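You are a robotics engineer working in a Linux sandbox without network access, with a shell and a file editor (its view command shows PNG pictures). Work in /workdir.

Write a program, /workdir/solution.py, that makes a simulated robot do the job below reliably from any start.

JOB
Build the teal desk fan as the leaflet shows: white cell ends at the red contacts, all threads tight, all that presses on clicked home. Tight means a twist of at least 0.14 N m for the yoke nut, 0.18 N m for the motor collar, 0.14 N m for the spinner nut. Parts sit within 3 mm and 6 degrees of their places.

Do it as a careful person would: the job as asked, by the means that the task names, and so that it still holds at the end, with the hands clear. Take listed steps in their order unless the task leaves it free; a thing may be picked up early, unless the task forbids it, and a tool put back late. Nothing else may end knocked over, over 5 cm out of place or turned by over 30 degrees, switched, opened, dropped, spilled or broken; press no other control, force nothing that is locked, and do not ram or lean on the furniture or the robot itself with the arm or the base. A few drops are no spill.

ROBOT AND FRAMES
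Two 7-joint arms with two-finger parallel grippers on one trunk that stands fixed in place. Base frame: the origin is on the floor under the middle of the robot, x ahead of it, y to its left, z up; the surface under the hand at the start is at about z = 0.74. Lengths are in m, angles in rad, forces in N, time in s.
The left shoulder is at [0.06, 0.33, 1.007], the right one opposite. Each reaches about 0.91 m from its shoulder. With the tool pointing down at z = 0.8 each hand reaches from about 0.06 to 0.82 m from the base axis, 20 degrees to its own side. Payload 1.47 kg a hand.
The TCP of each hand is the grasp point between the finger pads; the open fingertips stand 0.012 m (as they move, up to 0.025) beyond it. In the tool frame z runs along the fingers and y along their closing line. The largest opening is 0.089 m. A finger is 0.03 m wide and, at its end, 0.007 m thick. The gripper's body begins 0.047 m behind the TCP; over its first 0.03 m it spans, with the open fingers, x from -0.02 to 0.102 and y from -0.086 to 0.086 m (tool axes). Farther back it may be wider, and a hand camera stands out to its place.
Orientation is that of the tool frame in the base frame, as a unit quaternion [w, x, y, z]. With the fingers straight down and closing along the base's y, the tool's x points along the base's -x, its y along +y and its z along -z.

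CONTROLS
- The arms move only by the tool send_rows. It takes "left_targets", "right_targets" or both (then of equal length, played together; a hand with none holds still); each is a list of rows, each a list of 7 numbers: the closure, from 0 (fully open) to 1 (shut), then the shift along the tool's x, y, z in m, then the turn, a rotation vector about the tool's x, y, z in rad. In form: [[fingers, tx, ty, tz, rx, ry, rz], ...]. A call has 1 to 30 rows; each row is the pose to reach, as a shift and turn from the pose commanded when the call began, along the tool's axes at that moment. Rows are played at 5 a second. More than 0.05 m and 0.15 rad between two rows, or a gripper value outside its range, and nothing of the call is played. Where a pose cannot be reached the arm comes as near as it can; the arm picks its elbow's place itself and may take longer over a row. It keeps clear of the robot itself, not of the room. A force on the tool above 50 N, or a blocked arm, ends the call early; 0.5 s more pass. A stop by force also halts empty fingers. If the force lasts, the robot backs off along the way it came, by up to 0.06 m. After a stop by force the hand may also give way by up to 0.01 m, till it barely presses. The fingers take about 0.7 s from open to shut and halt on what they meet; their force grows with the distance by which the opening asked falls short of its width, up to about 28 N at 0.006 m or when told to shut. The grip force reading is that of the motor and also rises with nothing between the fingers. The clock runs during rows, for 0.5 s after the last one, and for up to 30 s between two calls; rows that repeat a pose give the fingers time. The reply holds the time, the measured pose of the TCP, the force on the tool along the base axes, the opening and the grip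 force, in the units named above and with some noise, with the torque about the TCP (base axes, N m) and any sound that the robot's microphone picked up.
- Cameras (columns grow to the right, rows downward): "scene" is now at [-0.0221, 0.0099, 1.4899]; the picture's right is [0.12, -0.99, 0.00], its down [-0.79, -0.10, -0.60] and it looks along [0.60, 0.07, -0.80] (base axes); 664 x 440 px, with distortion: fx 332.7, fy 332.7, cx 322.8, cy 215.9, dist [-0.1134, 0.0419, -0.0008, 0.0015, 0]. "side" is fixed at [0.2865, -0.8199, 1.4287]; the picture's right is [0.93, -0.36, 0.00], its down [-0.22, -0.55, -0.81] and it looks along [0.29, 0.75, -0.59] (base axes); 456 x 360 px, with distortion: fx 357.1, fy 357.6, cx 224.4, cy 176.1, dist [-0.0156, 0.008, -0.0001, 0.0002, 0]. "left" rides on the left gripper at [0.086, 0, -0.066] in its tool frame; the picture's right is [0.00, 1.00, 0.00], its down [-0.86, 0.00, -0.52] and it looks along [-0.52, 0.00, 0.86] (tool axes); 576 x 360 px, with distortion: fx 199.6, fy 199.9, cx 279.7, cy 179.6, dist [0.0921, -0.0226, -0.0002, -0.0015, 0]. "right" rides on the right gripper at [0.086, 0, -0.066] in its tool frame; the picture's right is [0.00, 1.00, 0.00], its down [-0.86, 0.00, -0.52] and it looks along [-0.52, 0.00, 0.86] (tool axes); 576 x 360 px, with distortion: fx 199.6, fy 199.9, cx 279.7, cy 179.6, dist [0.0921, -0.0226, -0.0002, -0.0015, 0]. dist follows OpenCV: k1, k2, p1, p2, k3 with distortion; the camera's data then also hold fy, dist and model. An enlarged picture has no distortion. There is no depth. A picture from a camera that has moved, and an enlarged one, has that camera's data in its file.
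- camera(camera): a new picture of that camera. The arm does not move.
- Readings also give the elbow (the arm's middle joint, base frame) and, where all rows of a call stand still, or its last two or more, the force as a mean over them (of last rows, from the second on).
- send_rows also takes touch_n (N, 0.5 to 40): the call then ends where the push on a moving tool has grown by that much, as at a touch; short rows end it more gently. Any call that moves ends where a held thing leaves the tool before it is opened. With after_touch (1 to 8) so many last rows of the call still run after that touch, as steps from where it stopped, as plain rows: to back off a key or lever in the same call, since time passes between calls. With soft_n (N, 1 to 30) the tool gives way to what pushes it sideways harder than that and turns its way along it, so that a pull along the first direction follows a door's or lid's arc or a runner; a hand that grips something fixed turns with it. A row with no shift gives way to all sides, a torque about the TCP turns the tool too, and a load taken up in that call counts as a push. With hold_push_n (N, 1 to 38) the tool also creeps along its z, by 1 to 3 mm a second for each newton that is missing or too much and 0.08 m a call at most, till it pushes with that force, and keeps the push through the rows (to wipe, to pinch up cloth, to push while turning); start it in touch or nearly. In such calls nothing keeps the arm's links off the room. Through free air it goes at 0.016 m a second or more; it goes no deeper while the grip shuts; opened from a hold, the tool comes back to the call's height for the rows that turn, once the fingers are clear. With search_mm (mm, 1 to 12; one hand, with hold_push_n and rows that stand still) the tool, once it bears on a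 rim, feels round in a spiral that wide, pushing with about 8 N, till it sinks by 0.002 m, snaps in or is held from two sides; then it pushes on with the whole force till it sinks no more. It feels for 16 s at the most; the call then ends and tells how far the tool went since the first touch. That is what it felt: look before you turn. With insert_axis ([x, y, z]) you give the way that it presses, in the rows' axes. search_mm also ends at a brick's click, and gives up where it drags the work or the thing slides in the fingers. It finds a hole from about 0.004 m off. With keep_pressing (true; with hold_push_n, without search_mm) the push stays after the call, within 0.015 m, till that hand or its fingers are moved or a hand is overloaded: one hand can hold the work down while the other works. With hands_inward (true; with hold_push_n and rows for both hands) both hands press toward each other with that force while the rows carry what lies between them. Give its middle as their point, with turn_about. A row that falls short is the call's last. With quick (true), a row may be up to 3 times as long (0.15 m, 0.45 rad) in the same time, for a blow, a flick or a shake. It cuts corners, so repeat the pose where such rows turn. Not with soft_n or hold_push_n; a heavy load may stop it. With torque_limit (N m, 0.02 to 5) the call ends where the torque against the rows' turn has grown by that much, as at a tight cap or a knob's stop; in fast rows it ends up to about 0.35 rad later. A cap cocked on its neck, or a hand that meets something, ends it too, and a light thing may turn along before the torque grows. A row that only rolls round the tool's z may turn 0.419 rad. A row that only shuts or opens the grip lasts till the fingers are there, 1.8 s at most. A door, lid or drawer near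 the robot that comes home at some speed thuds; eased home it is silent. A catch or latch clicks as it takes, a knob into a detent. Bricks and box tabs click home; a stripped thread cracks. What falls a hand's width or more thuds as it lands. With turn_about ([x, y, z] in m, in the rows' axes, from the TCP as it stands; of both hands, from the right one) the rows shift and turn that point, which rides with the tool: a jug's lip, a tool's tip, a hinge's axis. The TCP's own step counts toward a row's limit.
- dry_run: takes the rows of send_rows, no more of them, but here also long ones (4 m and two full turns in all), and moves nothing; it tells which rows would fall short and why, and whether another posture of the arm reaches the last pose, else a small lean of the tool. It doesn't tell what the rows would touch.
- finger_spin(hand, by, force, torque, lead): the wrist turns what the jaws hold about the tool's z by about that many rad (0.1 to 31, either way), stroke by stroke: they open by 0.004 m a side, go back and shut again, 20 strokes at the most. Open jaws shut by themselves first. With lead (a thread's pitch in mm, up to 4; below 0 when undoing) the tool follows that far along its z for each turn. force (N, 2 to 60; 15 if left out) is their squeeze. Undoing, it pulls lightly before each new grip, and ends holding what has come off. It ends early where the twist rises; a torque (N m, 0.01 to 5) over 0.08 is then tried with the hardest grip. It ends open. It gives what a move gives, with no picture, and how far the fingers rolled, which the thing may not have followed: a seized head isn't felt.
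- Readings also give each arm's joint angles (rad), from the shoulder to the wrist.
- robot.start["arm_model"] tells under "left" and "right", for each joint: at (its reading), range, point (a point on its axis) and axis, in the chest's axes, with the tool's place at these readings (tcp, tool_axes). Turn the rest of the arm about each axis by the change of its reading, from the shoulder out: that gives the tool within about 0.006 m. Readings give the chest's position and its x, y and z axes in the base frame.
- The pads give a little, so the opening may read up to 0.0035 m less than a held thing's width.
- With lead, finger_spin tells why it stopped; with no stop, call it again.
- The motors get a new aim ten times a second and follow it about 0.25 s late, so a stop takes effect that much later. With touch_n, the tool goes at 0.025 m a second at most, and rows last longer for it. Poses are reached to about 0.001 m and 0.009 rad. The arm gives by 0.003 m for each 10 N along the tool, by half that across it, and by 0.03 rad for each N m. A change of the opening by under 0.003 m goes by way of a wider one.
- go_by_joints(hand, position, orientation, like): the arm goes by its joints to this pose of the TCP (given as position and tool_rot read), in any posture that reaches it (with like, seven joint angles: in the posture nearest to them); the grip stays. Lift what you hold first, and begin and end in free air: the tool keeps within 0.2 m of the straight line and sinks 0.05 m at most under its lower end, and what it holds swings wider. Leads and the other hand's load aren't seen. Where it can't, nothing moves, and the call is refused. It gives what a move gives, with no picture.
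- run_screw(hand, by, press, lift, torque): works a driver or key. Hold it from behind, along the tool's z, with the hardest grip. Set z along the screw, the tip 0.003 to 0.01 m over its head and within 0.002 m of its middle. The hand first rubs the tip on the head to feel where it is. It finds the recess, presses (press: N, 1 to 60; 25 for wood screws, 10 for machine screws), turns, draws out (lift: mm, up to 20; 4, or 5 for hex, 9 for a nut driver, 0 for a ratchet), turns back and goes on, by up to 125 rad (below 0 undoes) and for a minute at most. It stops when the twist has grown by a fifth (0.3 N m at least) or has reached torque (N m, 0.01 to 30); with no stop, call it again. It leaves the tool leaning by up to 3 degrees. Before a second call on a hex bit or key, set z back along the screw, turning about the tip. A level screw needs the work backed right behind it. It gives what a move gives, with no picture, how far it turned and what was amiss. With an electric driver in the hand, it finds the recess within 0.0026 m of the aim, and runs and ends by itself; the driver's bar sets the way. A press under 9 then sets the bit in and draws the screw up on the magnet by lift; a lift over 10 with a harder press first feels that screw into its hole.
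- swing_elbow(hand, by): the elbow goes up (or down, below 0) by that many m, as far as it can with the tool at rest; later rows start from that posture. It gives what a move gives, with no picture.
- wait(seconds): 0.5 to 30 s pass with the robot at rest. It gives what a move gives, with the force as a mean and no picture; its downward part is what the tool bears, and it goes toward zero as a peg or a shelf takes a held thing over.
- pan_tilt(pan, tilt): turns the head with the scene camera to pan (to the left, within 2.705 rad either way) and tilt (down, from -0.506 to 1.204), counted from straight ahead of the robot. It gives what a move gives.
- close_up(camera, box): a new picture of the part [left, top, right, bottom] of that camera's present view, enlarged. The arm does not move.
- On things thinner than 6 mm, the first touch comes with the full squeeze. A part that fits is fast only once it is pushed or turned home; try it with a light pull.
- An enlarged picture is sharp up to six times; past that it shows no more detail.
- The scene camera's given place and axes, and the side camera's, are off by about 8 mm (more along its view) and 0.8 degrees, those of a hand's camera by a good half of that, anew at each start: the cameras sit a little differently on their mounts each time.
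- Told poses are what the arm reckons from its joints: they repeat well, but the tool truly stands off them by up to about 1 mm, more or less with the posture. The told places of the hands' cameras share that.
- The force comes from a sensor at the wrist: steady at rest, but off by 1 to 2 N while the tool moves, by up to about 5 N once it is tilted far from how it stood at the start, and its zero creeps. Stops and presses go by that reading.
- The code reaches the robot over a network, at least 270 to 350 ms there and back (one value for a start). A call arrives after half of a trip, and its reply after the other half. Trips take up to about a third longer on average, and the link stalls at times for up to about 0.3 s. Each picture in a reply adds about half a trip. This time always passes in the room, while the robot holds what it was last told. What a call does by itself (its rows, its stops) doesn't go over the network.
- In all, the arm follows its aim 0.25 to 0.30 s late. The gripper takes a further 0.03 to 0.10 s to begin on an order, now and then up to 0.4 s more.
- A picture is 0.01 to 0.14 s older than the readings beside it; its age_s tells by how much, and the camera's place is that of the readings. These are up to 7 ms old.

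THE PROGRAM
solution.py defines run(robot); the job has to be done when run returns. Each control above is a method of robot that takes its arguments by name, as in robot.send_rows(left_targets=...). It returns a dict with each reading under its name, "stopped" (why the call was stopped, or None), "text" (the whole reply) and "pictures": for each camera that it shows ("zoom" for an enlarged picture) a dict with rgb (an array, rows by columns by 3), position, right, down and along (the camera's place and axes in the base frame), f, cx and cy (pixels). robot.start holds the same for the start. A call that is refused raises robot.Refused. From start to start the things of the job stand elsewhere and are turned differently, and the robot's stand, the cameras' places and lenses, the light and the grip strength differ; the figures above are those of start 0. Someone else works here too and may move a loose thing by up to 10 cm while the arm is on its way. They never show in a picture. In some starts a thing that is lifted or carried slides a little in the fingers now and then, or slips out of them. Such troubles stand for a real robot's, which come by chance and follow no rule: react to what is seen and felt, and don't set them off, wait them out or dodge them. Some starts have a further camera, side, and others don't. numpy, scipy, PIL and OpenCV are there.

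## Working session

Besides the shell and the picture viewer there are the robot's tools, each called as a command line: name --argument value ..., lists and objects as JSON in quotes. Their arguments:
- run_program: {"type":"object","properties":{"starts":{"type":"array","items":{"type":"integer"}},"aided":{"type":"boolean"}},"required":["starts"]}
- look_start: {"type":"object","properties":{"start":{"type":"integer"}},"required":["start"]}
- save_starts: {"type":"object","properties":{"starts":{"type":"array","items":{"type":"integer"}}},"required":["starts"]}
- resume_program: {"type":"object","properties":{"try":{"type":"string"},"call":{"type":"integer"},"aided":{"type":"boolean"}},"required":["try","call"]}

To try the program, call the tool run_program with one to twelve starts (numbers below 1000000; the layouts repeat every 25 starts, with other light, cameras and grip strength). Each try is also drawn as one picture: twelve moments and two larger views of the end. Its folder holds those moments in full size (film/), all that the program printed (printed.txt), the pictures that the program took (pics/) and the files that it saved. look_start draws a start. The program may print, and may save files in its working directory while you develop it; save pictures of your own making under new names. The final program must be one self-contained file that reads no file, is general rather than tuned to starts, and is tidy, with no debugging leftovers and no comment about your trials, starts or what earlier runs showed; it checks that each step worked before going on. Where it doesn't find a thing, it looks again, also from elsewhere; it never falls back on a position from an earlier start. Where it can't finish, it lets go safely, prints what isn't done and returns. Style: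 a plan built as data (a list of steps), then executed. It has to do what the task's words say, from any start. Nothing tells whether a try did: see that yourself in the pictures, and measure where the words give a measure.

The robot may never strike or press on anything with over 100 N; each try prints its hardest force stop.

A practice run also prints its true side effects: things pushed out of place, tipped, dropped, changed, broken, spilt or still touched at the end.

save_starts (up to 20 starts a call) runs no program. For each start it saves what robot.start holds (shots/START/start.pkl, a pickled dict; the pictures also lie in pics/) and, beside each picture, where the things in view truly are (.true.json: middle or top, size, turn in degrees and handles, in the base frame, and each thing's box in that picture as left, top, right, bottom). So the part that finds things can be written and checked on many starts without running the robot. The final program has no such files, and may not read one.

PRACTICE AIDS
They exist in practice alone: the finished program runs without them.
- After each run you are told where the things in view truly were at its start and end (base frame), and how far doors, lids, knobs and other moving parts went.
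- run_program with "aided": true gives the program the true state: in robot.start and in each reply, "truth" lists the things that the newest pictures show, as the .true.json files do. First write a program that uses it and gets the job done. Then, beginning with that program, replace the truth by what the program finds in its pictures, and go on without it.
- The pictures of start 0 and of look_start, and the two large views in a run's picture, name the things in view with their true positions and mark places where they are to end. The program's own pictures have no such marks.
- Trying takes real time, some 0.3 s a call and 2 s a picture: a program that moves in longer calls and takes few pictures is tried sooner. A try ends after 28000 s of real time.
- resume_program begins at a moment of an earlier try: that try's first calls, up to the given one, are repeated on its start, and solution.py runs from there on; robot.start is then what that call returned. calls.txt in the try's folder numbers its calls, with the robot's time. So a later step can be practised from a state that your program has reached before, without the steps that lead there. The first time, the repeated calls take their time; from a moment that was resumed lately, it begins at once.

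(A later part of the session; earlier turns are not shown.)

```bash
cd /workdir/src; cat picture.py detect.py world.py
```

```text
# --------------------------------------------------------------------------
# Pictures, and fitting shapes to their edges
# --------------------------------------------------------------------------

class Picture:
    """An enlarged picture (which has no distortion) with its camera."""

    def __init__(self, data, correction=np.eye(4), cast=0.0):
        self.rgb = np.asarray(data["rgb"], np.float32)
        self.smooth = cv2.GaussianBlur(self.rgb, (0, 0), 1.0)
        axes = np.array([data["right"], data["down"], data["along"]], float).T
        self.told = pose(data["position"], Rotation.from_matrix(axes).as_rotvec())
        self.camera = self.told @ correction
        self.cast = cast
        self.f, self.centre = float(data["f"]), np.array([data["cx"], data["cy"]], float)
        self.size = np.array(self.rgb.shape[1::-1])
        self.screens = []
        self.taken = np.zeros(self.rgb.shape[:2], np.uint8)
        self.clues, self.cluttered = {}, False

    def view(self, cluttered=False):
        """A copy in which more things can be noted. In a cluttered one, what is sought may lie on them."""
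        view = copy.copy(self)
        view.screens, view.taken, view.clues, view.cluttered = list(self.screens), self.taken.copy(), {}, cluttered
        return view

    def pixels(self, points):
        """Pixels of points given in the camera's frame."""
        return self.f * points[..., :2] / np.maximum(points[..., 2:], 1e-3) + self.centre

    def project(self, points):
        return self.pixels(apply(inv(self.camera), points))

    def shows(self, pixels, margin=0.0):
        return np.all((pixels >= margin) & (pixels <= self.size - 1 - margin), -1)

    def grain(self, point):
        """The size of a pixel at that point."""
        return float(apply(inv(self.camera), point)[2]) / self.f

    def screen(self, shape, T):
        """Notes a known thing, which hides what lies behind it and is nothing else."""
        self.screens.append((shape.solids, inv(T)))
        for solid in shape.solids:
            corners = apply(inv(self.camera) @ T, solid.corners)
            if corners[:, 2].min() > 5 * MM:
                cv2.fillConvexPoly(self.taken, cv2.convexHull(np.rint(self.pixels(corners)).astype(np.int32)), 1)

    def screened(self, points):
        hidden = np.zeros(len(points), bool)
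        for solids, back in self.screens:
            doubt = ~hidden & (sample(self.taken, self.project(points)[None])[0] > 0 if len(points) else False)
            hidden[doubt] = hidden_by(solids, apply(back, points[doubt]), apply(back, self.camera[:3, 3]))
        return hidden


def sample(image, pixels):
    places = pixels.astype(np.float32)
    return cv2.remap(image, places[..., 0], places[..., 1], cv2.INTER_LINEAR, borderMode=cv2.BORDER_REPLICATE)


def mosaic(tiles):
    """Joins enlarged pictures of one camera into one."""
    f = min(tile["f"] for tile in tiles)
    boxes = [(np.array([[0, 0], tile["rgb"].shape[1::-1]]) - [tile["cx"], tile["cy"]]) * f / tile["f"] for tile in tiles]
    low = np.min([box[0] for box in boxes], 0)
    size = tuple(int(x) for x in np.max([box[1] for box in boxes], 0) - low)
    total = np.zeros((size[1], size[0], 4), np.float32)
    for tile, box in zip(tiles, boxes):
        rows, columns = (np.minimum(np.arange(n), np.arange(n)[::-1]) for n in tile["rgb"].shape[:2])
        share = np.outer(np.minimum(rows, 20) + 0.01, np.minimum(columns, 20) + 0.01)[..., None]
        layer = np.concatenate([tile["rgb"] * share, share], 2).astype(np.float32)
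        total += cv2.warpAffine(layer, np.c_[np.eye(2) * f / tile["f"], box[0] - low], size)
    return dict(tiles[0], rgb=total[..., :3] / np.maximum(total[..., 3:], 1e-9), f=f, cx=-low[0], cy=-low[1])


class EdgeView:
    """The edges of a shape that one picture should show, and where it does show them."""

    STEP = 0.5
    NOISE = 2.0

    def __init__(self, shape, picture, to_camera):
        self.picture = picture
        self.grain = max(float(apply(to_camera, shape.middle)[2]), 0.03) / picture.f
        points, ways, out, trust = seen_edges(shape.solids, inv(to_camera)[:3, 3], max(4 * self.grain, 0.5 * MM))
        seen = picture.shows(picture.pixels(apply(to_camera, points)), 4)
        seen[seen] = ~picture.screened(apply(picture.camera @ to_camera, points[seen] + 0.3 * MM * out[seen]))
        self.points, self.ways, self.trust = points[seen], ways[seen], trust[seen]
        self.share = float(self.trust.sum() / max(trust.sum(), 1e-6))

    def steepness(self, to_camera, count):
        """How fast the colour changes across each edge, at count steps to either side."""
        self.at = self.picture.pixels(apply(to_camera, self.points))
        way = self.picture.pixels(apply(to_camera, self.points + 1e-4 * self.ways)) - self.at
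        way /= np.linalg.norm(way, axis=1, keepdims=True) + 1e-12
        self.normals, self.found = way[:, ::-1] * [1, -1], self.at
        if not len(way):
            return np.zeros((0, 2 * count + 1))
        across = self.at[:, None] + np.arange(-count - 1, count + 2)[:, None] * self.STEP * self.normals[:, None]
        profile = sum(sample(self.picture.smooth, across + k * way[:, None]) for k in (-3, -1.5, 0, 1.5, 3)) / 5
        return np.linalg.norm(profile[:, 2:] - profile[:, :-2], axis=2) / (2 * self.STEP)

    def match(self, to_camera, reach):
        """Looks across each edge, up to reach pixels, for the step in colour that belongs to it."""
        count = int(reach / self.STEP) + 1
        slope, offsets = self.steepness(to_camera, count + 1), np.arange(-count, count + 1) * self.STEP
        left, middle, right = slope[:, :-2], slope[:, 1:-1], slope[:, 2:]
        worth = np.where((middle >= left) & (middle > right) & (middle > self.NOISE), np.sqrt(middle), 0)
        best = np.argmax(worth * np.exp(-1.5 * (offsets / reach) ** 2), 1)
        a, b, c, worth = (x[np.arange(len(best)), best] for x in (left, middle, right, worth))
        offset = offsets[best] + self.STEP * np.clip(0.5 * (a - c) / np.minimum(a - 2 * b + c, -1e-6), -1, 1)
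        self.found = self.at + offset[:, None] * self.normals
        self.weight = self.trust * ramp(worth ** 2, self.NOISE, 4 * self.NOISE)

    def misses(self, to_camera):
        return np.sum((self.picture.pixels(apply(to_camera, self.points)) - self.found) * self.normals, 1)

    def support(self, to_camera):
        """How much of the edges the picture shows where they should be."""
        near = np.exp(-0.5 * (self.misses(to_camera) / max(1.0, 0.25 * MM / self.grain)) ** 2)
        return float(np.sum(np.minimum(2 * self.weight, self.trust) * near))


@dataclass
class Fit:
    values: np.ndarray
    doubt: np.ndarray
    agreement: float
    share: float
    views: list
    pose: np.ndarray = None
    score: float = 0.0


def adjust(shape, pictures, placing, spread, reach, start=0.0):
    """Finds the values for which placing(values), the shape's pose in each camera, fits the pictures."""
    free = np.flatnonzero(spread)
    values, stiffness = np.zeros(len(spread)) + start, 1 / np.array(spread, float)[free] ** 2
    for k, fraction in enumerate((1, 0.8, 0.6, 0.45, 0.3, 0.2, 0, 0)):
        places = placing(values)
        if k in (0, 4):
            views = [EdgeView(shape, picture, place) for picture, place in zip(pictures, places)]
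        moved = [placing(values + 1e-6 * np.eye(len(spread))[j]) for j in free]
        normal, pull = np.diag(stiffness), values[free] * stiffness
        for i, view in enumerate(views):
            span = max(2.0, max(fraction * reach, 0.35 * MM) / view.grain)
            view.match(places[i], span)
            miss = view.misses(places[i])
            slopes = np.array([view.misses(other[i]) - miss for other in moved]).T / 1e-6
            weight = 0.3 * view.weight / (miss ** 2 + (span / 3) ** 2)
            normal, pull = normal + slopes.T @ (slopes * weight[:, None]), pull + slopes.T @ (weight * miss)
        values[free] -= np.linalg.solve(normal, pull)
    doubt = np.zeros(len(spread))
    doubt[free] = np.sqrt(np.diag(np.linalg.inv(normal)))
    support = sum(view.support(place) for view, place in zip(views, placing(values)))
    agreement = support / max(sum(view.trust.sum() for view in views), 1e-6)
    return Fit(values, doubt, float(agreement), max(view.share for view in views), views)


def fit(shape, pictures, T, spread, reach, frame=None, start=0.0):
    """Fits a pose, which may shift and turn by about spread along the axes of frame."""
    frame = pose(apply(T, shape.middle)) if frame is None else frame
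    rest, cameras = inv(frame) @ T, [inv(picture.camera) @ frame for picture in pictures]
    result = adjust(shape, pictures, lambda x: [camera @ nudge(x) @ rest for camera in cameras], spread, reach, start)
    result.pose = frame @ nudge(result.values) @ rest
    return result


TRIALS = np.vstack([np.zeros(6), qmc.Halton(6, seed=0).random(4000) * 2 - 1])


def fit_widely(shape, picture, T, spread, frame=None):
    """Tries poses all over three times the spread, and fits the best of them."""
    frame = pose(apply(T, shape.middle)) if frame is None else frame
    rest, camera = inv(frame) @ T, inv(picture.camera) @ frame
    view = EdgeView(shape, picture, camera @ rest)
    sizes = np.array(spread) * (1, 1, 1, *[shape.radius] * 3)
    trials = 3 * TRIALS[:, np.argsort(np.argsort(-sizes))] * spread
    count = int(3 * norm(sizes) / view.grain / view.STEP) + 1
    steep = np.sqrt(np.minimum(view.steepness(camera @ rest, count), 12 * view.NOISE))
    steep = maximum_filter1d(steep, 1 + 2 * int(0.2 * MM / view.grain / view.STEP), axis=1)
    slopes = np.array([view.misses(camera @ nudge(1e-6 * step) @ rest) for step in np.eye(6)]) / 1e-6
    moves = trials @ slopes / view.STEP
    merits = steep[np.arange(len(steep)), np.clip(np.rint(moves).astype(int) + count, 0, 2 * count)] @ view.trust
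    best = fit(shape, [picture], T, spread, 1.5 * MM, frame)
    for _ in range(4):
        k = np.argmax(merits)
        other = fit(shape, [picture], T, spread, MM, frame, trials[k])
        best = other if other.agreement > best.agreement + 0.02 else best
        merits[np.linalg.norm((trials - trials[k]) * (1, 1, 1, *[shape.radius] * 3), axis=1) < 1.5 * MM] = 0
    return best


def on_level(shape, shift=20 * MM, turn=0.3, T=np.eye(4)):
    """The spread of a thing that rests on a level surface."""
    return (shift, shift, 0, 0, 0, turn if shape.period or abs(T[2, 2]) < 0.9 else 0)


# --------------------------------------------------------------------------
# Searching pictures for shapes by their colours and edges
# --------------------------------------------------------------------------

COLOURS = ("mat", "teal", "lime", "light", "grey", "dark", "purple", "orange", "red")
SLANTS = 8
FULL, UNKNOWN = 250, 75


def chroma(rgb):
    logs = np.log(rgb + 8.0)
    return logs[..., 1] - logs[..., 0], logs[..., 2] - logs[..., 1]


def colour_cast(rgb):
    """How much too blue a camera shows the green mat."""
    green, blue = chroma(cv2.GaussianBlur(np.asarray(rgb, np.float32), (0, 0), 1.5))
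    mat = (green > 0.4) & (blue < 0.05)
    return float(np.median((blue + 0.1 * green)[mat])) + 0.085 if mat.sum() > 500 else 0.0


def colour_maps(rgb, cast):
    """How much each pixel looks like each of the colours, in their order."""
    green, blue = chroma(rgb)
    blue -= cast
    value = rgb[..., 1]
    usual = float(np.median(value[green > 0.2])) if np.mean(green > 0.2) > 0.02 else 90.0
    nearby = cv2.resize(cv2.medianBlur(value[::6, ::6].astype(np.uint8), 11), value.shape[::-1])
    neutral = ramp(np.abs(green), 0.3, 0.14) * ramp(np.abs(blue), 0.35, 0.2)
    yield np.maximum(ramp(green, 0.0, 0.15) * ramp(blue + 0.1 * green, 0.04, -0.02), UNKNOWN / FULL)
    yield ramp(green, 0.08, 0.25) * ramp(blue + 0.1 * green, -0.06, -0.01)
    yield ramp(green, 0.0, 0.1) * ramp(blue + 0.25 * green, 0.03, -0.06)
    yield neutral * ramp(value / usual, 0.7, 1.25)
    yield neutral
    yield neutral * ramp(value / np.maximum(usual, nearby), 2.0, 1.1)
    yield ramp(blue - green, 0.15, 0.45) * ramp(blue, 0.05, 0.2)
    yield ramp(blue, -0.2, -0.4) * ramp(green, 0.15, 0.0)
    yield ramp(green, -0.05, -0.3) * ramp(np.abs(blue), 0.35, 0.2)


def edge_maps(rgb):
    """How much each pixel looks like an edge of each slant."""
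    xx = xy = yy = 0
    for channel in cv2.split(rgb):
        root = cv2.GaussianBlur(np.sqrt(np.maximum(channel, 0)), (0, 0), 0.7)
        across, down = (cv2.Sobel(root, cv2.CV_32F, *axis, scale=1 / 8) for axis in ((1, 0), (0, 1)))
        xx, xy, yy = xx + across * across, xy + across * down, yy + down * down
    for k in range(SLANTS):
        s, c = math.sin(k * math.pi / SLANTS), math.cos(k * math.pi / SLANTS)
        square = np.maximum(s * s * xx - 2 * s * c * xy + c * c * yy, 0)
        strength = np.maximum(np.sqrt(square) - np.sqrt(np.maximum(xx + yy - square, 0)), 0) ** 2
        yield cv2.blur(cv2.dilate(strength / (strength + 0.04), np.ones((2, 2))), (2, 2), anchor=(0, 0))


def shrinkage(tolerance, grain):
    return 2 ** (max(0, round(2 * math.log2(tolerance / grain))) / 2)


def clues(picture, shrink):
    """Maps of how much each pixel looks like each colour and each slant of edge, at a coarser size."""
    if shrink not in picture.clues:
        small = cv2.resize(picture.rgb, None, fx=1 / shrink, fy=1 / shrink, interpolation=cv2.INTER_AREA)
        layers = itertools.chain(colour_maps(cv2.GaussianBlur(small, (0, 0), 0.6), picture.cast), edge_maps(small))
        maps = np.array([np.pad(np.uint8(layer * FULL + 0.5), 1, constant_values=UNKNOWN) for layer in layers])
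        picture.clues[shrink] = maps, 0
    maps, known = picture.clues[shrink]
    if picture.cluttered:
        maps[COLOURS.index("mat")] = FULL
    elif known != len(picture.screens):
        taken = np.pad(cv2.resize(picture.taken, (maps.shape[2] - 2, maps.shape[1] - 2), interpolation=cv2.INTER_AREA), 1)
        maps[:, taken > 0] = UNKNOWN
        picture.clues[shrink] = maps, len(picture.screens)
    return maps


@functools.lru_cache(maxsize=4000)
def probes(shape, eye, up, tolerance):
    """Points on and round a shape as seen from an eye, what each should look like, and its weight."""
    eye, rng = shape.middle + np.array(eye), np.random.default_rng(0)
    spacing = max(1.5 * tolerance, shape.radius / 14)
    points, ways, out, trust = seen_edges(shape.solids, eye, spacing)
    rows = [np.c_[points, ways, np.full(len(trust), -1), np.outer(trust / trust.sum(), [1, 0, 0])]]
    patches = {}
    for solid in (solid for solid in shape.solids if solid.colour):
        skin, normals, flank = solid.skin(spacing)
        area = np.sum(normals * (eye - skin), 1) * ~(solid.mirror & (normals @ up < 0.75)) * np.where(flank, 0.6, 1.0)
        colour = "grey" if solid.mirror and norm(eye - shape.middle) < 0.4 else solid.colour
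        patches.setdefault(colour, []).append(np.c_[skin + 0.1 * MM * normals, area][area > 0])
    sight = (points - eye) / np.linalg.norm(points - eye, axis=1, keepdims=True)
< truncated lines 291-299 >
        weight = patch[:, 3] / max(patch[:, 3].sum(), 1e-9) * len(patch) ** 0.5
        rows.append(np.c_[patch[:, :3], np.tile([0, 0, 0, COLOURS.index(colour)], (len(patch), 1)),
                          np.outer(weight, [0, 0, 1] if colour == "mat" else [0, 1, 0])])
    rows = np.vstack(rows)
    return rows[:, :3], rows[:, 3:6], rows[:, 6].astype(int), rows[:, 7:] / np.maximum(rows[:, 7:].sum(0), 1e-9)


def likeness(shape, picture, T, shifts, tolerance):
    """For the shape at T and each shift: how well its edges, its colours and the mat round it show."""
    middle, back = apply(T, shape.middle), inv(picture.camera)
    eye = apply(inv(T), picture.camera[:3, 3]) - shape.middle
    distance = 1.3 ** round(math.log(norm(eye), 1.3))
    eye = np.round(eye / norm(eye) * 8) / 8 * distance
    points, ways, layers, weights = probes(shape, tuple(eye), tuple(T[2, :3].round() + 0), tolerance)
    shrink = shrinkage(tolerance, picture.grain(middle))
    maps = clues(picture, shrink)
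    points = apply(back @ T, points)
    way = picture.pixels(points + 1e-4 * ways @ (back @ T)[:3, :3].T) - picture.pixels(points)
    slant = np.rint(np.arctan2(way[:, 1], way[:, 0]) / math.pi * SLANTS).astype(int) % SLANTS
    layers = np.where(layers < 0, len(COLOURS) + slant, layers).astype(np.int32)
    shifts = (shifts @ back[:3, :3].T).astype(np.float32)
    x, y, z = (points[:, k].astype(np.float32) + shifts[:, k, None] for k in range(3))
    scale = np.float32(picture.f / shrink) / z
    centre = ((picture.centre + 0.5) / shrink + 1).tolist()
    columns = np.clip(x * scale + centre[0], 0, maps.shape[2] - 1).astype(np.int32)
    rows = np.clip(y * scale + centre[1], 0, maps.shape[1] - 1).astype(np.int32)
    return np.float32(maps.ravel()[(layers * maps.shape[1] + rows) * maps.shape[2] + columns]) @ np.float32(weights / FULL)


def merit(marks):
    edges, colours, mat = np.moveaxis(marks, -1, 0)
    return (edges + 0.02) ** 0.5 * (colours + 0.02) ** 0.5 * (0.5 + 0.5 * mat)


def coarseness(shape):
    return float(np.clip(shape.radius / 20, 1.25 * MM, 8 * MM))


def search(shape, picture, places, rest=np.eye(4), yaws=None, keep=3, tolerance=None):
    """The likeliest poses of a shape at the given places, best first. rest is how it lies at yaw 0."""
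    tolerance = tolerance or coarseness(shape)
    if yaws is None:
        period = shape.period if abs(rest[2, 2]) > 0.99 else 2 * math.pi
        yaws = np.linspace(0, period, max(1, round(period * shape.radius / tolerance / 2.5)), endpoint=False)
    found = []
    tiles = np.round((places[:, :2] - places[:, :2].mean(0)) / 0.16)
    for tile in np.unique(tiles, axis=0):
        batch = places[np.all(tiles == tile, 1)]
        centre = batch.mean(0)
        for yaw in yaws:
            T = flat(*centre, yaw) @ rest
            merits = merit(likeness(shape, picture, T, batch - centre, tolerance))
            for _ in range(keep):
                k = np.argmax(merits)
                found.append((merits[k], shifted(T, batch[k] - centre)))
                merits[np.linalg.norm(batch - batch[k], axis=1) < 4 * tolerance] = 0
    best = []
    for _, T in sorted(found, key=lambda item: -item[0]):
        near = [other for other in best if norm(apply(T, shape.middle) - apply(other, shape.middle)) < 6 * tolerance]
        apart = [abs(wrap(norm(rotvec(inv(other) @ T)), shape.period or 1e-6)) * shape.radius for other in near]
        if min(apart, default=1.0) > 6 * tolerance and (len(near) < 2 or len(places) == 1):
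            best.append(T)
        if len(best) == keep:
            break
    return best


def polish(shape, picture, T):
    """Fits a pose that a search has given, and scores it."""
    tolerance, spread = coarseness(shape), on_level(shape, T=T)
    if picture.grain(T[:3, 3]) < tolerance / 2:
        tolerance = max(tolerance / 2.5, 0.7 * MM)
        turns = np.linspace(-3, 3, 7) * 1.5 * tolerance / shape.radius if spread[5] else [0.0]
        middle = apply(T, shape.middle)
        T = search(shape, picture, grid(middle, 4 * tolerance, tolerance), shifted(T, -middle), turns, 1, tolerance)[0]
    result = fit(shape, [picture], T, spread, 2.5 * tolerance)
    if shape is DRUM and tilt_of(T) < 0.1:
        poses = search(shape.key, picture, result.pose[None, :3, 3], keep=5, tolerance=tolerance)
        turned = [fit(shape.key, [picture], T, on_level(shape, 0.5 * MM), 2 * tolerance) for T in poses]
        T = max(turned, key=lambda other: other.agreement).pose
        result = fit(shape, [picture], T, spread, tolerance)
    result.score = score(shape, picture, result)
    return result


def score(shape, picture, result):
    tolerance = max(coarseness(shape) / 2.5, 0.7 * MM, picture.grain(result.pose[:3, 3]))
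    marks = likeness(shape, picture, result.pose, np.zeros((1, 3)), tolerance)[0]
    return float(merit(np.r_[(marks[0] + result.agreement * result.share ** 0.5) / 2, marks[1:]]))


def promising(shape, picture, places, rest=np.eye(4)):
    """Those places at which the picture shows some edges and enough of the shape's main colour."""
    grain = picture.grain(places.mean(0))
    shrink = shrinkage(coarseness(shape), grain)
    maps = clues(picture, shrink)
    width = 1 + 2 * int(0.8 * shape.radius / grain / shrink)
    pixels = picture.project(places + apply(rest, shape.middle))
    worth = picture.shows(pixels)
    colour = maps[COLOURS.index("dark" if shape is BOARD else shape.solids[0].colour)]
    for layer in (np.float32(colour) / FULL, (np.float32(maps[len(COLOURS):].max(0)) / FULL) ** 3):
        amount = cv2.blur(layer * (layer > (UNKNOWN + 2) / FULL), (width, width))
        columns, rows = np.clip((pixels + 0.5) / shrink + 1, 0, np.array(amount.shape[::-1]) - 1).astype(int).T
        worth &= amount[rows, columns] > 0.04
    return places[worth]


def sightings(shape, picture, places, rest=np.eye(4), keep=4):
    """Scored fits of a shape at the most likely of the given places, best first."""
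    places = promising(shape, picture, places, rest)
    poses = search(shape, picture, places, rest, keep=keep) if len(places) else []
    return sorted((polish(shape, picture, T) for T in poses), key=lambda result: -result.score)


def attitudes(shape):
    """The ways in which a fallen part may be turned about its middle, 0.3 rad apart."""
    def angles(span, scale=1.0):
        return np.linspace(0, span, max(1, round(span * scale / 0.3)), endpoint=False)

    for tilt in np.arange(0, math.pi if shape in TOPPLED else 0.7, 0.3):
        for way, spin in itertools.product(angles(2 * math.pi, math.sin(tilt)), angles(shape.period)):
            T = flat(yaw=way) @ pose(rotvec=(0, tilt, 0)) @ flat(yaw=spin - way) @ pose(-shape.middle)
            if shape is not CELL or abs(T[2, 1]) < 0.08:
                yield T


def fit_freely(shape, pictures, T, reach):
    """Fits a part's height and slant, too, to pictures taken at different places, and scores the result."""
    spread = (0.01, 0.01, 0.01, 0.0 if shape is CELL else 0.2, 0.2, 0.2 if shape.period else 0.0)
    result = fit(shape, pictures, T, spread, reach, T @ pose(shape.middle))
    result.score = float(np.mean([score(shape, picture, result) for picture in pictures]))
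    return result


def search_freely(shape, pictures, places, tolerance, keep=16):
    """Scored fits of a shape that is turned any way, with its middle near one of the places, best first."""
    for picture in pictures:
        places = promising(shape, picture, places, pose(-shape.middle)) if len(places) else places
    found, tiles = [], np.round(places[:, :2] / 0.08)
    for tile, attitude in itertools.product(np.unique(tiles, axis=0), attitudes(shape)):
        batch = places[np.all(tiles == tile, 1)]
        T = shifted(attitude, batch.mean(0))
        merits = np.prod([merit(likeness(shape, picture, T, batch - batch.mean(0), tolerance)) for picture in pictures], 0)
        found.append((merits.max(), batch[np.argmax(merits)], attitude))
    best = []
    for _, place, attitude in sorted(found, key=lambda item: -item[0]):
        if len(best) < keep and sum(norm(place - other) < shape.radius / 2 for other, _ in best) < keep / 2:
            best.append((place, attitude))
    rough = [fit_freely(shape, pictures, shifted(attitude, place), 2 * tolerance) for place, attitude in best]
    return sorted((fit_freely(shape, pictures, result.pose, 2 * MM) for result in rough), key=lambda result: -result.score)


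# --------------------------------------------------------------------------
# What is where, and how much room the hands have
# --------------------------------------------------------------------------

STOCK = dict(base=BASE, shell=SHELL, drum=DRUM, grille=GRILLE, yoke=YOKE, impeller=IMPELLER,
             cell1=CELL, cell2=CELL, rack=RACK, board=BOARD, collar=COLLAR, motor=MOTOR, spinner=SPINNER,
             nut=NUT, knob1=KNOB, knob2=KNOB, cap=CAP, weight1=WEIGHT, weight2=WEIGHT, clip1=CLIP, clip2=CLIP)
FAR = 0.04


@dataclass(eq=False)
class Part:
    name: str
    shape: Shape
    pose: np.ndarray = None
    doubt: float = 0.0
    fitted: bool = False
    pixel: np.ndarray = None
    last_seen: np.ndarray = None
    aslant: bool = False
    unsure: bool = False
    searches: int = 0

    def lose(self, near=None):
        self.last_seen = self.middle if near is None else near
        self.pose = self.pixel = None
        self.fitted = self.aslant = self.unsure = False
        self.searches = 0

    @property
    def middle(self):
        return apply(self.pose, self.shape.middle)


def bounds(shape, T, margin=0.0):
    """The corners of a box round a shape."""
    low, high = shape.corners.min(0) - margin, shape.corners.max(0) + margin
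    return apply(T, list(itertools.product(*zip(low, high))))


class World:
    def __init__(self):
        self.parts = {name: Part(name, shape) for name, shape in STOCK.items()}
        self.leaflet = Part("leaflet", LEAFLET, doubt=0.015)
        self.bench, self.taken = None, []

    def standing(self, but=()):
        """Everything whose place is known."""
        return [part for part in (self.leaflet, *self.parts.values()) if part.pose is not None and part not in but]

    def loose(self):
        return [part for part in self.standing() if not part.fitted and part.shape not in (LEAFLET, RACK)]

    def seen_from_afar(self):
        return [part for part in self.standing() if part.pixel is not None]

    def fan(self):
        return [part for part in self.standing() if part.fitted]

    def move_fan(self, part, T):
        """Notes that the fan stands so that this part of it is at T."""
        change = T @ inv(part.pose)
        for other in self.fan():
            other.pose = change @ other.pose

    def on_rack(self, T):
        """Whether a cell at T overlaps the rack."""
        rack = self.parts["rack"].pose
        axis = apply(T, [(x * MM, 0, 0) for x in (-22, 0, 22)])
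        return rack is not None and np.all(np.abs(apply(inv(rack), axis)[:, :2]) < RACK.corners.max(0)[:2], 1).any()

    def kit(self, part):
        """A part, and what may be as close to the fingers as it is: for a cell, the rack and what lies in that."""
        if part.shape is not CELL:
            return {part}
        return {part, self.parts["rack"], *(other for other in self.loose() if other.shape is CELL and other.aslant)}

    def places(self, step):
        """A grid over the part of the bench on which things may lie."""
        xy = np.mgrid[-0.39:0.37:step, -0.58:0.58:step].reshape(2, -1).T
        return apply(self.bench, np.c_[xy, np.zeros(len(xy))])

    def nooks(self, shape, centre, radius, step):
        """Places round a centre for the middle of a part that rests on or against other things."""
        things = self.standing([self.leaflet])
        cloud = np.vstack([apply(thing.pose, thing.shape.cloud) for thing in things])
        heights = np.arange(TABLE_Z + 5 * MM, cloud[:, 2].max() + shape.radius, step)
        places = np.vstack([grid((*centre[:2], height), radius, step) for height in heights])
        return places[np.isfinite(cKDTree(cloud).query(places, distance_upper_bound=shape.radius)[0])]

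    def gaps(self, T, boxes, but=(), mirrored=False):
        """How far boxes (in the frame T) are from each thing that is near."""
        back, near = inv(T), {}
        parts = self.standing(but)
        fold = (lambda points: np.c_[points[:, 0], np.abs(points[:, 1]), points[:, 2]]) if mirrored else np.asarray
        rough = box_distance(boxes, fold(apply(back, [part.middle for part in parts])))
        for part, distance in zip(parts, rough):
            if distance < part.shape.radius + FAR:
                near[part] = box_distance(boxes, fold(apply(back @ part.pose, part.shape.cloud))).min() - part.doubt
        return near

    def room(self, arm, T, gap, but=(), load=None, joints=None):
        """The room round a hand at T, with its arm and what it carries, by thing; None stands for the furniture."""
        near = self.gaps(T, hand_boxes(round(gap, 3)), but, mirrored=True)
        joints = arm.solve(T) if joints is None else joints
        if joints is None:
            return {None: -1.0}
        _, elbow, wrist = arm.links(joints)
        limb, outline = np.linspace(elbow, wrist, 6), hand_corners(T, gap)
        walls = [(BENCH.corners.max(0)[:2] - apply(inv(self.bench), points)[:, :2]).min() - thick
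                 for points, thick in ((outline, 0.0), (limb, 0.065))]
        near[None] = min(*walls, limb[:, 2].min() - TABLE_Z - 0.07, outline[:, 2].min() - TABLE_Z + 2 * MM)
        for part in self.standing(but):
            if np.linalg.norm(limb - part.middle, axis=1).min() < part.shape.radius + 0.1:
                cloud = apply(part.pose, part.shape.cloud[::3])
                near[part] = min(near.get(part, FAR), np.linalg.norm(cloud - limb[:, None], axis=2).min() - 0.065)
        if load is not None:
            shape, hold = load
            box = np.array([[shape.corners.min(0), shape.corners.max(0)]])
            for part, distance in self.gaps(T @ hold, box, but).items():
                near[part] = min(near.get(part, FAR), distance)
            near[None] = min(near[None], bounds(shape, T @ hold)[:, 2].min() - TABLE_Z)
        return near

    def least_room(self, *arguments, **options):
        return min(FAR, *self.room(*arguments, **options).values())

    def free_floor(self, places, but=()):
        """For each place on the bench, how far the nearest thing or edge is."""
        free = (BENCH.corners.max(0)[:2] - np.abs(apply(inv(self.bench), places)[:, :2])).min(1)
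        for part in self.standing(but):
            tree = cKDTree(apply(part.pose, part.shape.cloud)[:, :2])
            free = np.minimum(free, tree.query(places[:, :2])[0] - part.doubt)
        for place in self.taken:
            free = np.minimum(free, np.linalg.norm(places - place, axis=1) - 0.05)
        return free
```

```bash
cd /workdir/src; cat eyes.py grips.py
```

```text
# --------------------------------------------------------------------------
# Looking: the survey of the bench, close looks, and the hand cameras' mounts
# --------------------------------------------------------------------------

LIKELY = 0.55
AGREED = 0.5
MOUNT_SPREAD = (5 * MM, 5 * MM, 8 * MM, 0.012, 0.012, 0.012)


def plausibility(sight):
    """Where it fits about as well either way, a part is taken to stand upright."""
    return sight.score - 0.05 * toppled(sight.pose)


class Eyes:
    def __init__(self, robot, world):
        self.robot, self.world = robot, world
        self.scene = Camera(robot, "scene")
        self.survey_view, self.landmarks = None, []

    def find_bench(self):
        """Finds the leaflet and, by it, the bench."""
        self.robot.pan_tilt(pan=0.0, tilt=0.9)
        picture = self.scene.photo()
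        start = search(LEAFLET, picture, grid((0.85, 0, TABLE_Z), 0.25, 0.01), yaws=(-0.05, 0, 0.05), keep=1)[0]
        self.world.leaflet.pose = fit(LEAFLET, [picture], start, on_level(LEAFLET), 0.02).pose
        picture.screen(LEAFLET, self.world.leaflet.pose)
        places = grid(apply(self.world.leaflet.pose, (-0.22, 0, 0)), 0.1, 0.01)
        start = search(BENCH, picture, places, yaws=(-0.02, 0, 0.02), keep=1)[0]
        self.world.bench = fit(BENCH, [picture], start, on_level(BENCH), 0.02).pose

    def check_leaflet(self):
        """Measures the leaflet's place anew, with what has been learnt about the scene camera."""
        leaflet = self.world.leaflet
        picture = self.scene.photo(bounds(LEAFLET, leaflet.pose, 0.03))
        sight = fit(LEAFLET, [picture], leaflet.pose, on_level(LEAFLET), 0.015)
        trace("leaflet", "", sight.agreement, sight.values * 1000, sight, picture, LEAFLET)
        leaflet.pose, leaflet.doubt = sight.pose, 3 * MM

    def overview(self):
        """The whole bench as the scene camera shows it."""
        corners = [[(x + i, y + k, z) for i in (0, 0.42) for k in (0, 0.42) for z in (0, 0.03)]
                   for x in (-0.42, -0.02) for y in (-0.6, -0.21, 0.18)]
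        tiles = [self.scene.enlarge(apply(self.world.bench, tile)) for tile in corners]
        return Picture(mosaic(tiles), self.scene.correction, self.scene.cast)

    def survey(self):
        """Looks over the whole bench for all parts."""
        picture = self.overview()
        self.survey_view = picture.view()
        self.sort_out(picture, list(self.world.parts.values()), self.world.places, 0.012)
        for part in self.world.standing([self.world.leaflet]):
            part.pixel = picture.project(part.middle)

    def candidates(self, part, picture, places):
        """What could be a lost part that lies any way on the mat, best first."""
        view = picture.view()
        for other in self.world.standing():
            view.screen(other.shape, other.pose)
        sights = [sight for rest in rests(part.shape) for sight in sightings(part.shape, view, places, rest, 3)]
        return sorted(sights, key=lambda sight: -plausibility(sight))

    def on_mat(self, part, pictures, centre, radius):
        """Looks in two pictures for a lost part on the mat; tells whether both show it in the same place."""
        for sight in self.candidates(part, pictures[0], grid(centre, radius, 1.5 * coarseness(part.shape)))[:3]:
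            trace("on mat", part.name, sight.score, apply(sight.pose, part.shape.middle), tilt_of(sight.pose), sight, pictures[0], part.shape)
            if sight.score > LIKELY + 0.05:
                part.pose, part.doubt = sight.pose, 2 * MM
                other = self.spot(part, pictures[1], 6 * MM)
                if other.score > LIKELY + 0.05 and norm(apply(other.pose, part.shape.middle) - part.middle) < 2.5 * MM:
                    return True
                part.pose = None
        return False

    def on_things(self, part, pictures, centre, radius):
        """Looks in two pictures for a lost part that rests on other things; tells whether they show it."""
        shape, views = part.shape, [picture.view(cluttered=True) for picture in pictures]
        for other, view in itertools.product(self.world.standing(), views):
            view.screen(other.shape, other.pose)
        tolerance = max(shape.radius / 8, 2 * MM)
        places = self.world.nooks(shape, centre, radius, 1.5 * tolerance)
        twins = [other.middle for other in self.world.standing() if other.shape is shape]
        for twin in twins:
            places = places[np.linalg.norm(places - twin, axis=1) > 0.012]
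        for sight in search_freely(shape, views, places, tolerance):
            middle = apply(sight.pose, shape.middle)
            trace("on things", part.name, sight.score, sight.agreement, sight.share, middle, tilt_of(sight.pose), sight, views[0], shape)
            if sight.score < LIKELY + 0.1:
                break
            if all(norm(middle - twin) > 0.01 for twin in twins):
                part.pose, part.doubt, part.aslant = sight.pose, MM, True
                return True
        return False

    def sort_out(self, picture, wanted, places, doubt):
        """Gives the wanted parts the likeliest of what the picture shows, the large ones first."""
        picture.screen(LEAFLET, self.world.leaflet.pose)
        large = [part for part in wanted if part.shape.radius > 0.05 or part.shape in (CELL, RACK)]
        for group in [[part] for part in large] + [[part for part in wanted if part not in large]]:
            seen = {shape: sightings(shape, picture, places(1.5 * coarseness(shape)), keep=2 + 4 * (len(group) > 1))
                    for shape in {part.shape for part in group}}
            while group:
                rated = [(score(part.shape, picture, sight), part, sight) for part in group for sight in seen[part.shape]]
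                value, part, sight = max(rated, key=lambda item: item[0], default=(0, None, None))
                if value < (0.42 if part and part.shape in (CELL, RACK) else LIKELY):
                    break
                part.pose, part.doubt = sight.pose, doubt
                picture.screen(part.shape, part.pose)
                group = [other for other in group if other is not part]
                trace("seen", part.name, value, sight, picture, part.shape)
        for part in wanted:
            if part.shape is CELL and part.pose is not None and self.world.on_rack(part.pose):
                ray = picture.camera[:3, 3] - part.middle
                part.pose, part.aslant = shifted(part.pose, ray * RACK_FLOOR / ray[2]), True

    def settle(self, part, T, doubt=0.0):
        """Notes a well measured pose, and corrects by it what only the scene camera has seen."""
        moved = part.pose is None or norm(T[:2, 3] - part.pose[:2, 3]) > 2 * part.doubt + 5 * MM
        part.pose, part.doubt = T, doubt
        pixel, part.pixel = part.pixel, None
        if pixel is None or moved:
            return
        self.landmarks.append((pixel, part.middle))
        pixels, points = (np.array(x) for x in zip(*self.landmarks))
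        view = self.survey_view

        def misses(x):
            seen = view.pixels(apply(inv(view.told @ nudge(x)), points))
            return np.r_[(seen - pixels).ravel() / 1.5, x / (0.008, 0.008, 0.012, 0.014, 0.014, 0.014)]

        self.scene.correction = nudge(least_squares(misses, np.zeros(6), loss="soft_l1", x_scale=0.01).x)
        view.camera = view.told @ self.scene.correction
        for other in self.world.standing():
            if other.pixel is not None:
                ray = view.camera[:3, :3] @ np.r_[(other.pixel - view.centre) / view.f, 1]
                middle = view.camera[:3, 3] + ray * (other.middle[2] - view.camera[2, 3]) / ray[2]
                other.pose = shifted(other.pose, middle - other.middle)
                other.doubt = min(other.doubt, 2 * MM + 0.02 * np.linalg.norm(points - middle, axis=1).min())

    def among_others(self, part, picture):
        """The picture, with the well known things near a part noted in it."""
        view = picture.view(cluttered=part.aslant)
        for other in self.world.standing([part]):
            if other.doubt < 5 * MM and other.shape is not RACK and norm(other.middle - part.middle) < 0.25:
                view.screen(other.shape, other.pose)
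        return view

    def spot(self, part, picture, radius, any_way=False):
        """Finds a loose part within radius of where it is thought to lie."""
        view, shape = self.among_others(part, picture), part.shape
        centre = np.r_[part.middle[:2], TABLE_Z]
        places = grid(centre, radius, 1.5 * coarseness(shape))
        ways = rests(shape) if any_way else [shifted(part.pose, -centre)]
        poses = [T for rest in ways for T in search(shape, view, places, rest, keep=2 + 2 * (radius > 0.04))]
        sight = max((polish(shape, view, T) for T in poses), key=plausibility)
        trace("spot", part.name, sight.score, sight, view, shape)
        return sight

    def locate(self, part, picture, start=None):
        """Fits a fitted part's place on its level, where the other parts of the fan may hide it."""
        view, shape, start = picture.view(), part.shape, part.pose if start is None else start
        for other in self.world.fan():
            if other is not part:
                view.screen(other.shape, other.pose)
        sight = fit_widely(shape, view, start, on_level(shape, 2 * MM, 0.025))
        if sight.agreement < AGREED:
            wider = fit_widely(shape, view, start, on_level(shape, 4 * MM, 0.07))
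            sight = max(sight, fit_widely(shape, view, wider.pose, on_level(shape, MM, 0.01)), key=lambda one: one.agreement)
        if sight.doubt[5] > 0.008:
            sight.pose[:3, :3] = start[:3, :3]
        trace("locate", part.name, sight.agreement, sight.share, twist(inv(part.pose) @ sight.pose) * 1000, sight.doubt[5] * 1000, sight, view, shape)
        return sight

    def find_fan(self):
        """Finds the fan with the scene camera."""
        shell = self.world.parts["shell"]
        part = shell if shell.fitted else self.world.parts["base"]
        picture, centre = self.overview(), np.r_[part.middle[:2], TABLE_Z]
        for other in self.world.loose():
            picture.screen(other.shape, other.pose)
        places = grid(centre, 0.12, 1.5 * coarseness(part.shape))
        poses = search(part.shape, picture, places, shifted(part.pose, -centre), np.linspace(-0.6, 0.6, 9), 4)
        sight = max((polish(part.shape, picture, T) for T in poses), key=lambda result: result.score)
        trace("fan", part.name, sight.score, twist(inv(part.pose) @ sight.pose) * 1000, sight, picture, part.shape)
        if sight.score > 0.4:
            self.world.move_fan(part, sight.pose)

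    def triangulate(self, part, pictures):
        """Fits the height and slant of a part, too, from pictures taken at different places."""
        views, shape = [self.among_others(part, picture) for picture in pictures], part.shape
        frame = part.pose @ pose(shape.middle)
        ray = views[0].camera[:3, 3] - part.middle
        starts = [shifted(frame @ pose(rotvec=(0, pitch, 0)) @ pose(-shape.middle), ray / ray[2] * rise)
                  for pitch in (-0.2, 0, 0.2) for rise in (-6 * MM, 0, 6 * MM)]
        sight = max((fit_freely(shape, views, T, 3 * MM) for T in starts), key=lambda result: result.agreement)
        trace("triangulate", part.name, sight.agreement, sight.pose[:3, 3] * 1000, tilt_of(sight.pose), sight, views[0], shape)
        return sight

    def glance(self, picture, parts, radius=0.0):
        """Improves the places of those of the parts that a picture shows well."""
        for part in parts:
            in_view = picture.shows(picture.project(bounds(part.shape, part.pose))).all()
            if in_view and picture.grain(part.middle) < 1.3 * MM:
                sight = self.spot(part, picture, max(radius, 1.5 * part.doubt + 4 * MM))
                if sight.score > 0.7 and sight.share > 0.8:
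                    self.settle(part, sight.pose, 1.5 * MM)

    def calibrate(self, arm, part, pictures):
        """Works out how a hand's camera sits from pictures of one part taken from several sides."""
        sights = [self.spot(part, picture, 0.04) for picture in pictures]
        views = [(picture, sight) for picture, sight in zip(pictures, sights) if sight.score > 0.45]
        if len(views) < 3:
            raise Trouble(f"the {arm.side} hand's camera does not show the {part.name}")
        start = views[0][1].pose
        marks = bounds(part.shape, np.eye(4))
        spread = np.array([*on_level(part.shape), *MOUNT_SPREAD])

        def placing(x):
            return [inv(picture.told @ nudge(x[6:])) @ start @ nudge(x[:6]) for picture, _ in views]

        def misses(x):
            return np.concatenate([x] + [(picture.pixels(apply(place, marks)) - picture.project(apply(sight.pose, marks))).ravel() / 8
                                         for (picture, sight), place in zip(views, placing(x * spread))])

        rough = least_squares(misses, np.zeros(12), loss="soft_l1").x * spread
        pictures = [picture for picture, _ in views]
        sight_line = np.mean([apply(place, part.shape.middle) for place in placing(rough)], 0)
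        guesses = [rough + np.r_[np.zeros(6), sight_line / norm(sight_line) * depth * MM, 0, 0, 0] for depth in range(-12, 13, 3)]
        for _ in range(2):
            results = [(adjust(part.shape, pictures, lambda x: placing(guess + x), spread, 2.5 * MM), guess) for guess in guesses]
            result, guess = max(results, key=lambda item: item[0].agreement)
            agreement, values = result.agreement, guess + result.values
            guesses = [values]
        trace("calibrate", arm.side, agreement, values[6:] * 1000)
        if agreement < 0.4:
            raise Trouble(f"the pictures of the {part.name} do not agree with each other")
        arm.camera.correction, arm.calibrated = nudge(values[6:]), True
        self.settle(part, start @ nudge(values[:6]))


# --------------------------------------------------------------------------
# Ways to take hold of the parts
# --------------------------------------------------------------------------

@dataclass(frozen=True)
class Grip:
    """The fingers close on width round the place at, their tips as low as tip (mm, in the part's frame).

    turns are the sides (degrees) on which the hand's camera may be.
    """
    width: float
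    tip: float
    turns: tuple = (0,)
    at: tuple = (0, 0)
    cost: float = 0.0

    def tool(self, turn, lean=0.0):
        """The tool's pose in the part's frame."""
        heel = 11.5 * np.clip(lean / 0.6, -1, 1)
        height = self.tip + (15.5 - abs(heel)) * abs(math.sin(lean))
        tips = tool_down(self.at[0] * MM, self.at[1] * MM, height * MM, math.radians(turn), lean)
        return tips @ pose((heel * MM, 0, -fingertip(self.width * MM)))


EVERY_SIDE = tuple(range(0, 360, 15))

FITTING_GRIPS = {
    BASE: [Grip(73.3, 12.5, (90, 270), (0, -4))],
    WEIGHT: [Grip(64, 10.5, (0,)), Grip(12, 12, (90,), cost=0.5)],
    CELL: [Grip(18.4, 3.5, (0, 180))],
    BOARD: [Grip(49.7, 15, (90,)), Grip(21.2, 7, (0,), cost=1.0)],
    SHELL: [Grip(8, 33.5, EVERY_SIDE, (0, 14))],
    KNOB: [Grip(20, 3)],
    YOKE: [Grip(8, 68, (90, 270), (76, 0))],
    NUT: [Grip(30, 5)],
    DRUM: [Grip(38, 7, (90,)), Grip(38, 7, (60, 75, 105, 120), cost=0.5), Grip(38, 7, (0, 30, 150), cost=1.0)],
    CLIP: [Grip(31, 4, (0, 180), (6, 0))],
    MOTOR: [Grip(22, 17.5, (90,))],
    COLLAR: [Grip(46.3, 4)],
    IMPELLER: [Grip(26, 12.7, (0, 18, 36, 54))],
    SPINNER: [Grip(22.4, 2.5)],
    GRILLE: [Grip(42.2, 25)],
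    CAP: [Grip(38, 6.5)],
}

FETCHING_GRIPS = {
    **FITTING_GRIPS,
    WEIGHT: [Grip(12, 3, (90,)), Grip(64, 3, (0,), cost=0.3)],
    CELL: [Grip(18.4, tip, (0, 180), (x, 0), abs(x) / 20 + tip / 5) for x in (0, -12, 12, -24, 24) for tip in (3.5, 6.5)],
    BOARD: [Grip(49.7, 12, (90,)), Grip(21.2, 3, (0,))],
    YOKE: [Grip(8, 55, (90, 270), (76, 0)), Grip(26, 55, (0, 180), (76, 0), cost=0.3)],
    DRUM: [Grip(38, 6, EVERY_SIDE[:12])],
    CLIP: [Grip(12.8, 2.5, (90,)), Grip(31, 2.5, (0,))],
    MOTOR: [Grip(22, 4, (90,)), Grip(28, 4, (0, 15, 30, 150, 165))],
    CAP: [Grip(38, 2.5)],
}

LEANS = np.radians((-33, -24, -14, 0, 15, 26, 33, 38, 42, 46, 53))
SKEWS = (-45, -38, -30, -22, -15, -7, 0, 7, 15, 22, 30, 38, 45)
RIGHTING_LEANS = np.radians((-33, 57))
HELD_BY_A_ROUND = (BOARD, SHELL, DRUM, IMPELLER)
HANDLES = {YOKE: slice(1, 3), BOARD: slice(2), COLLAR: slice(1, 2)}


def likenesses(shape, T):
    """The poses in which a shape looks as it does at T."""
    step = shape.period or math.radians(15)
    return [T @ flat(yaw=k * step) for k in range(round(2 * math.pi / step))]


@dataclass
class Grasp:
    """hold is the part's pose in the tool's frame. The fingers may meet it up to slack sooner than at width."""
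    arm: Arm
    part: Part
    tool: np.ndarray
    hold: np.ndarray
    width: float
    cost: float
    slack: float = 0.0
    gap: float = OPEN
    near: bool = False

    @property
    def depth(self):
        """How far the hand must draw back for its fingertips to be clear of the part."""
        return fingertip(self.width) - apply(self.hold, self.part.shape.corners)[:, 2].min()

    def resembles(self, other):
        apart = norm(rotvec(inv(self.tool) @ other.tool)) + 30 * norm((self.tool - other.tool)[:3, 3]) if other.part is self.part else 1
        return other.arm is self.arm and apart < 0.7

    @property
    def lookout(self):
        return backed(self.tool, max(self.depth + 0.035, 0.9 * self.part.shape.radius + 0.01))


def named_grasps(arm, part, grips, leans=(0.0,), skews=(0,)):
    """The grasps that grips stand for. With a skew (degrees) the closing fingers turn the part into line."""
    for grip, lean, skew in itertools.product(grips, leans, skews):
        slack = 0.7 * MM * abs(skew) if part.shape.period else 0.0
        for turn in grip.turns:
            tool, hold = grip.tool(turn + skew, lean), inv(grip.tool(turn, lean))
            for T in likenesses(part.shape, part.pose):
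                yield Grasp(arm, part, T @ tool, hold, grip.width * MM, grip.cost + max(2 * lean, -4 * lean) + abs(skew) / 10, slack)


def toppled_grasps(arm, part, leans, skews=(0,)):
    """Grasps whose closing line is the axis about which the part has fallen over, or askew to that (degrees)."""
    top, shape = part.pose[:3, 2], part.shape
    if shape.period:
        lines = [line * k for line in part.pose[:3, :2].T for k in BOTH if abs(line[2]) < 0.5]
    elif top[2] > -0.9:
        lines = [np.cross(top, UP) / norm(top[:2]) * k for k in BOTH]
    else:
        lines = [T[:3, 0] for T in likenesses(shape, part.pose)]
    for solid, line, lean, skew in itertools.product(shape.solids[HANDLES.get(shape, slice(1))], lines, leans, skews):
        slant = pose(rotvec=(0 if skew else math.asin(line[2]), 0, 0))
        frame = flat(yaw=math.atan2(-line[0], line[1]) + math.radians(skew)) @ slant
        whole = apply(inv(frame) @ part.pose, shape.corners)
        corners = whole if skew else apply(inv(frame) @ part.pose, solid.corners)
        (x, y, z), span, floor = (corners.min(0) + corners.max(0)) / 2, np.ptp(corners[:, 1]), whole[:, 2].min()
        width = min(span, *np.ptp(solid.corners, axis=0)) if skew else span
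        for depth, cost in ((12, 0.0), (3, 1.0)):
            grip = Grip(width / MM, max(2.5, (z - floor) / MM - depth))
            tool = frame @ flat(x, y, floor) @ grip.tool(0, lean)
            yield Grasp(arm, part, tool, inv(tool) @ part.pose, width, abs(lean) + cost + 2 * bool(skew), span - width)


def righting_grasps(arm, part):
    """Grasps with which a toppled part can be turned back by a quarter turn."""
    for grasp in toppled_grasps(arm, part, RIGHTING_LEANS):
        if grasp.tool[:3, 2] @ part.pose[:3, 2] < 0 or part.pose[2, 2] < -0.8:
            yield grasp


def fetching_grasps(arm, part, awkward):
    """Grasps by which a part can be moved. The awkward ones are askew, or near an edge of the fingers."""
    if toppled(part.pose):
        grasps = list(toppled_grasps(arm, part, LEANS, (0, 90, -25, 25, -55, 55) if awkward else (0,)))
    else:
        skews = (0,) if not awkward else SKEWS if part.shape.period else (0, -7, 7)
        grasps = list(named_grasps(arm, part, FETCHING_GRIPS[part.shape], LEANS, skews))
    shifts = [pose((11 * MM * k, 0, 0)) for k in BOTH if awkward]
    return grasps + [replace(grasp, tool=grasp.tool @ shift, hold=inv(shift) @ grasp.hold, cost=grasp.cost + 1)
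                     for grasp in grasps if abs(lean_of(grasp.tool)) < 0.01 for shift in shifts]
```

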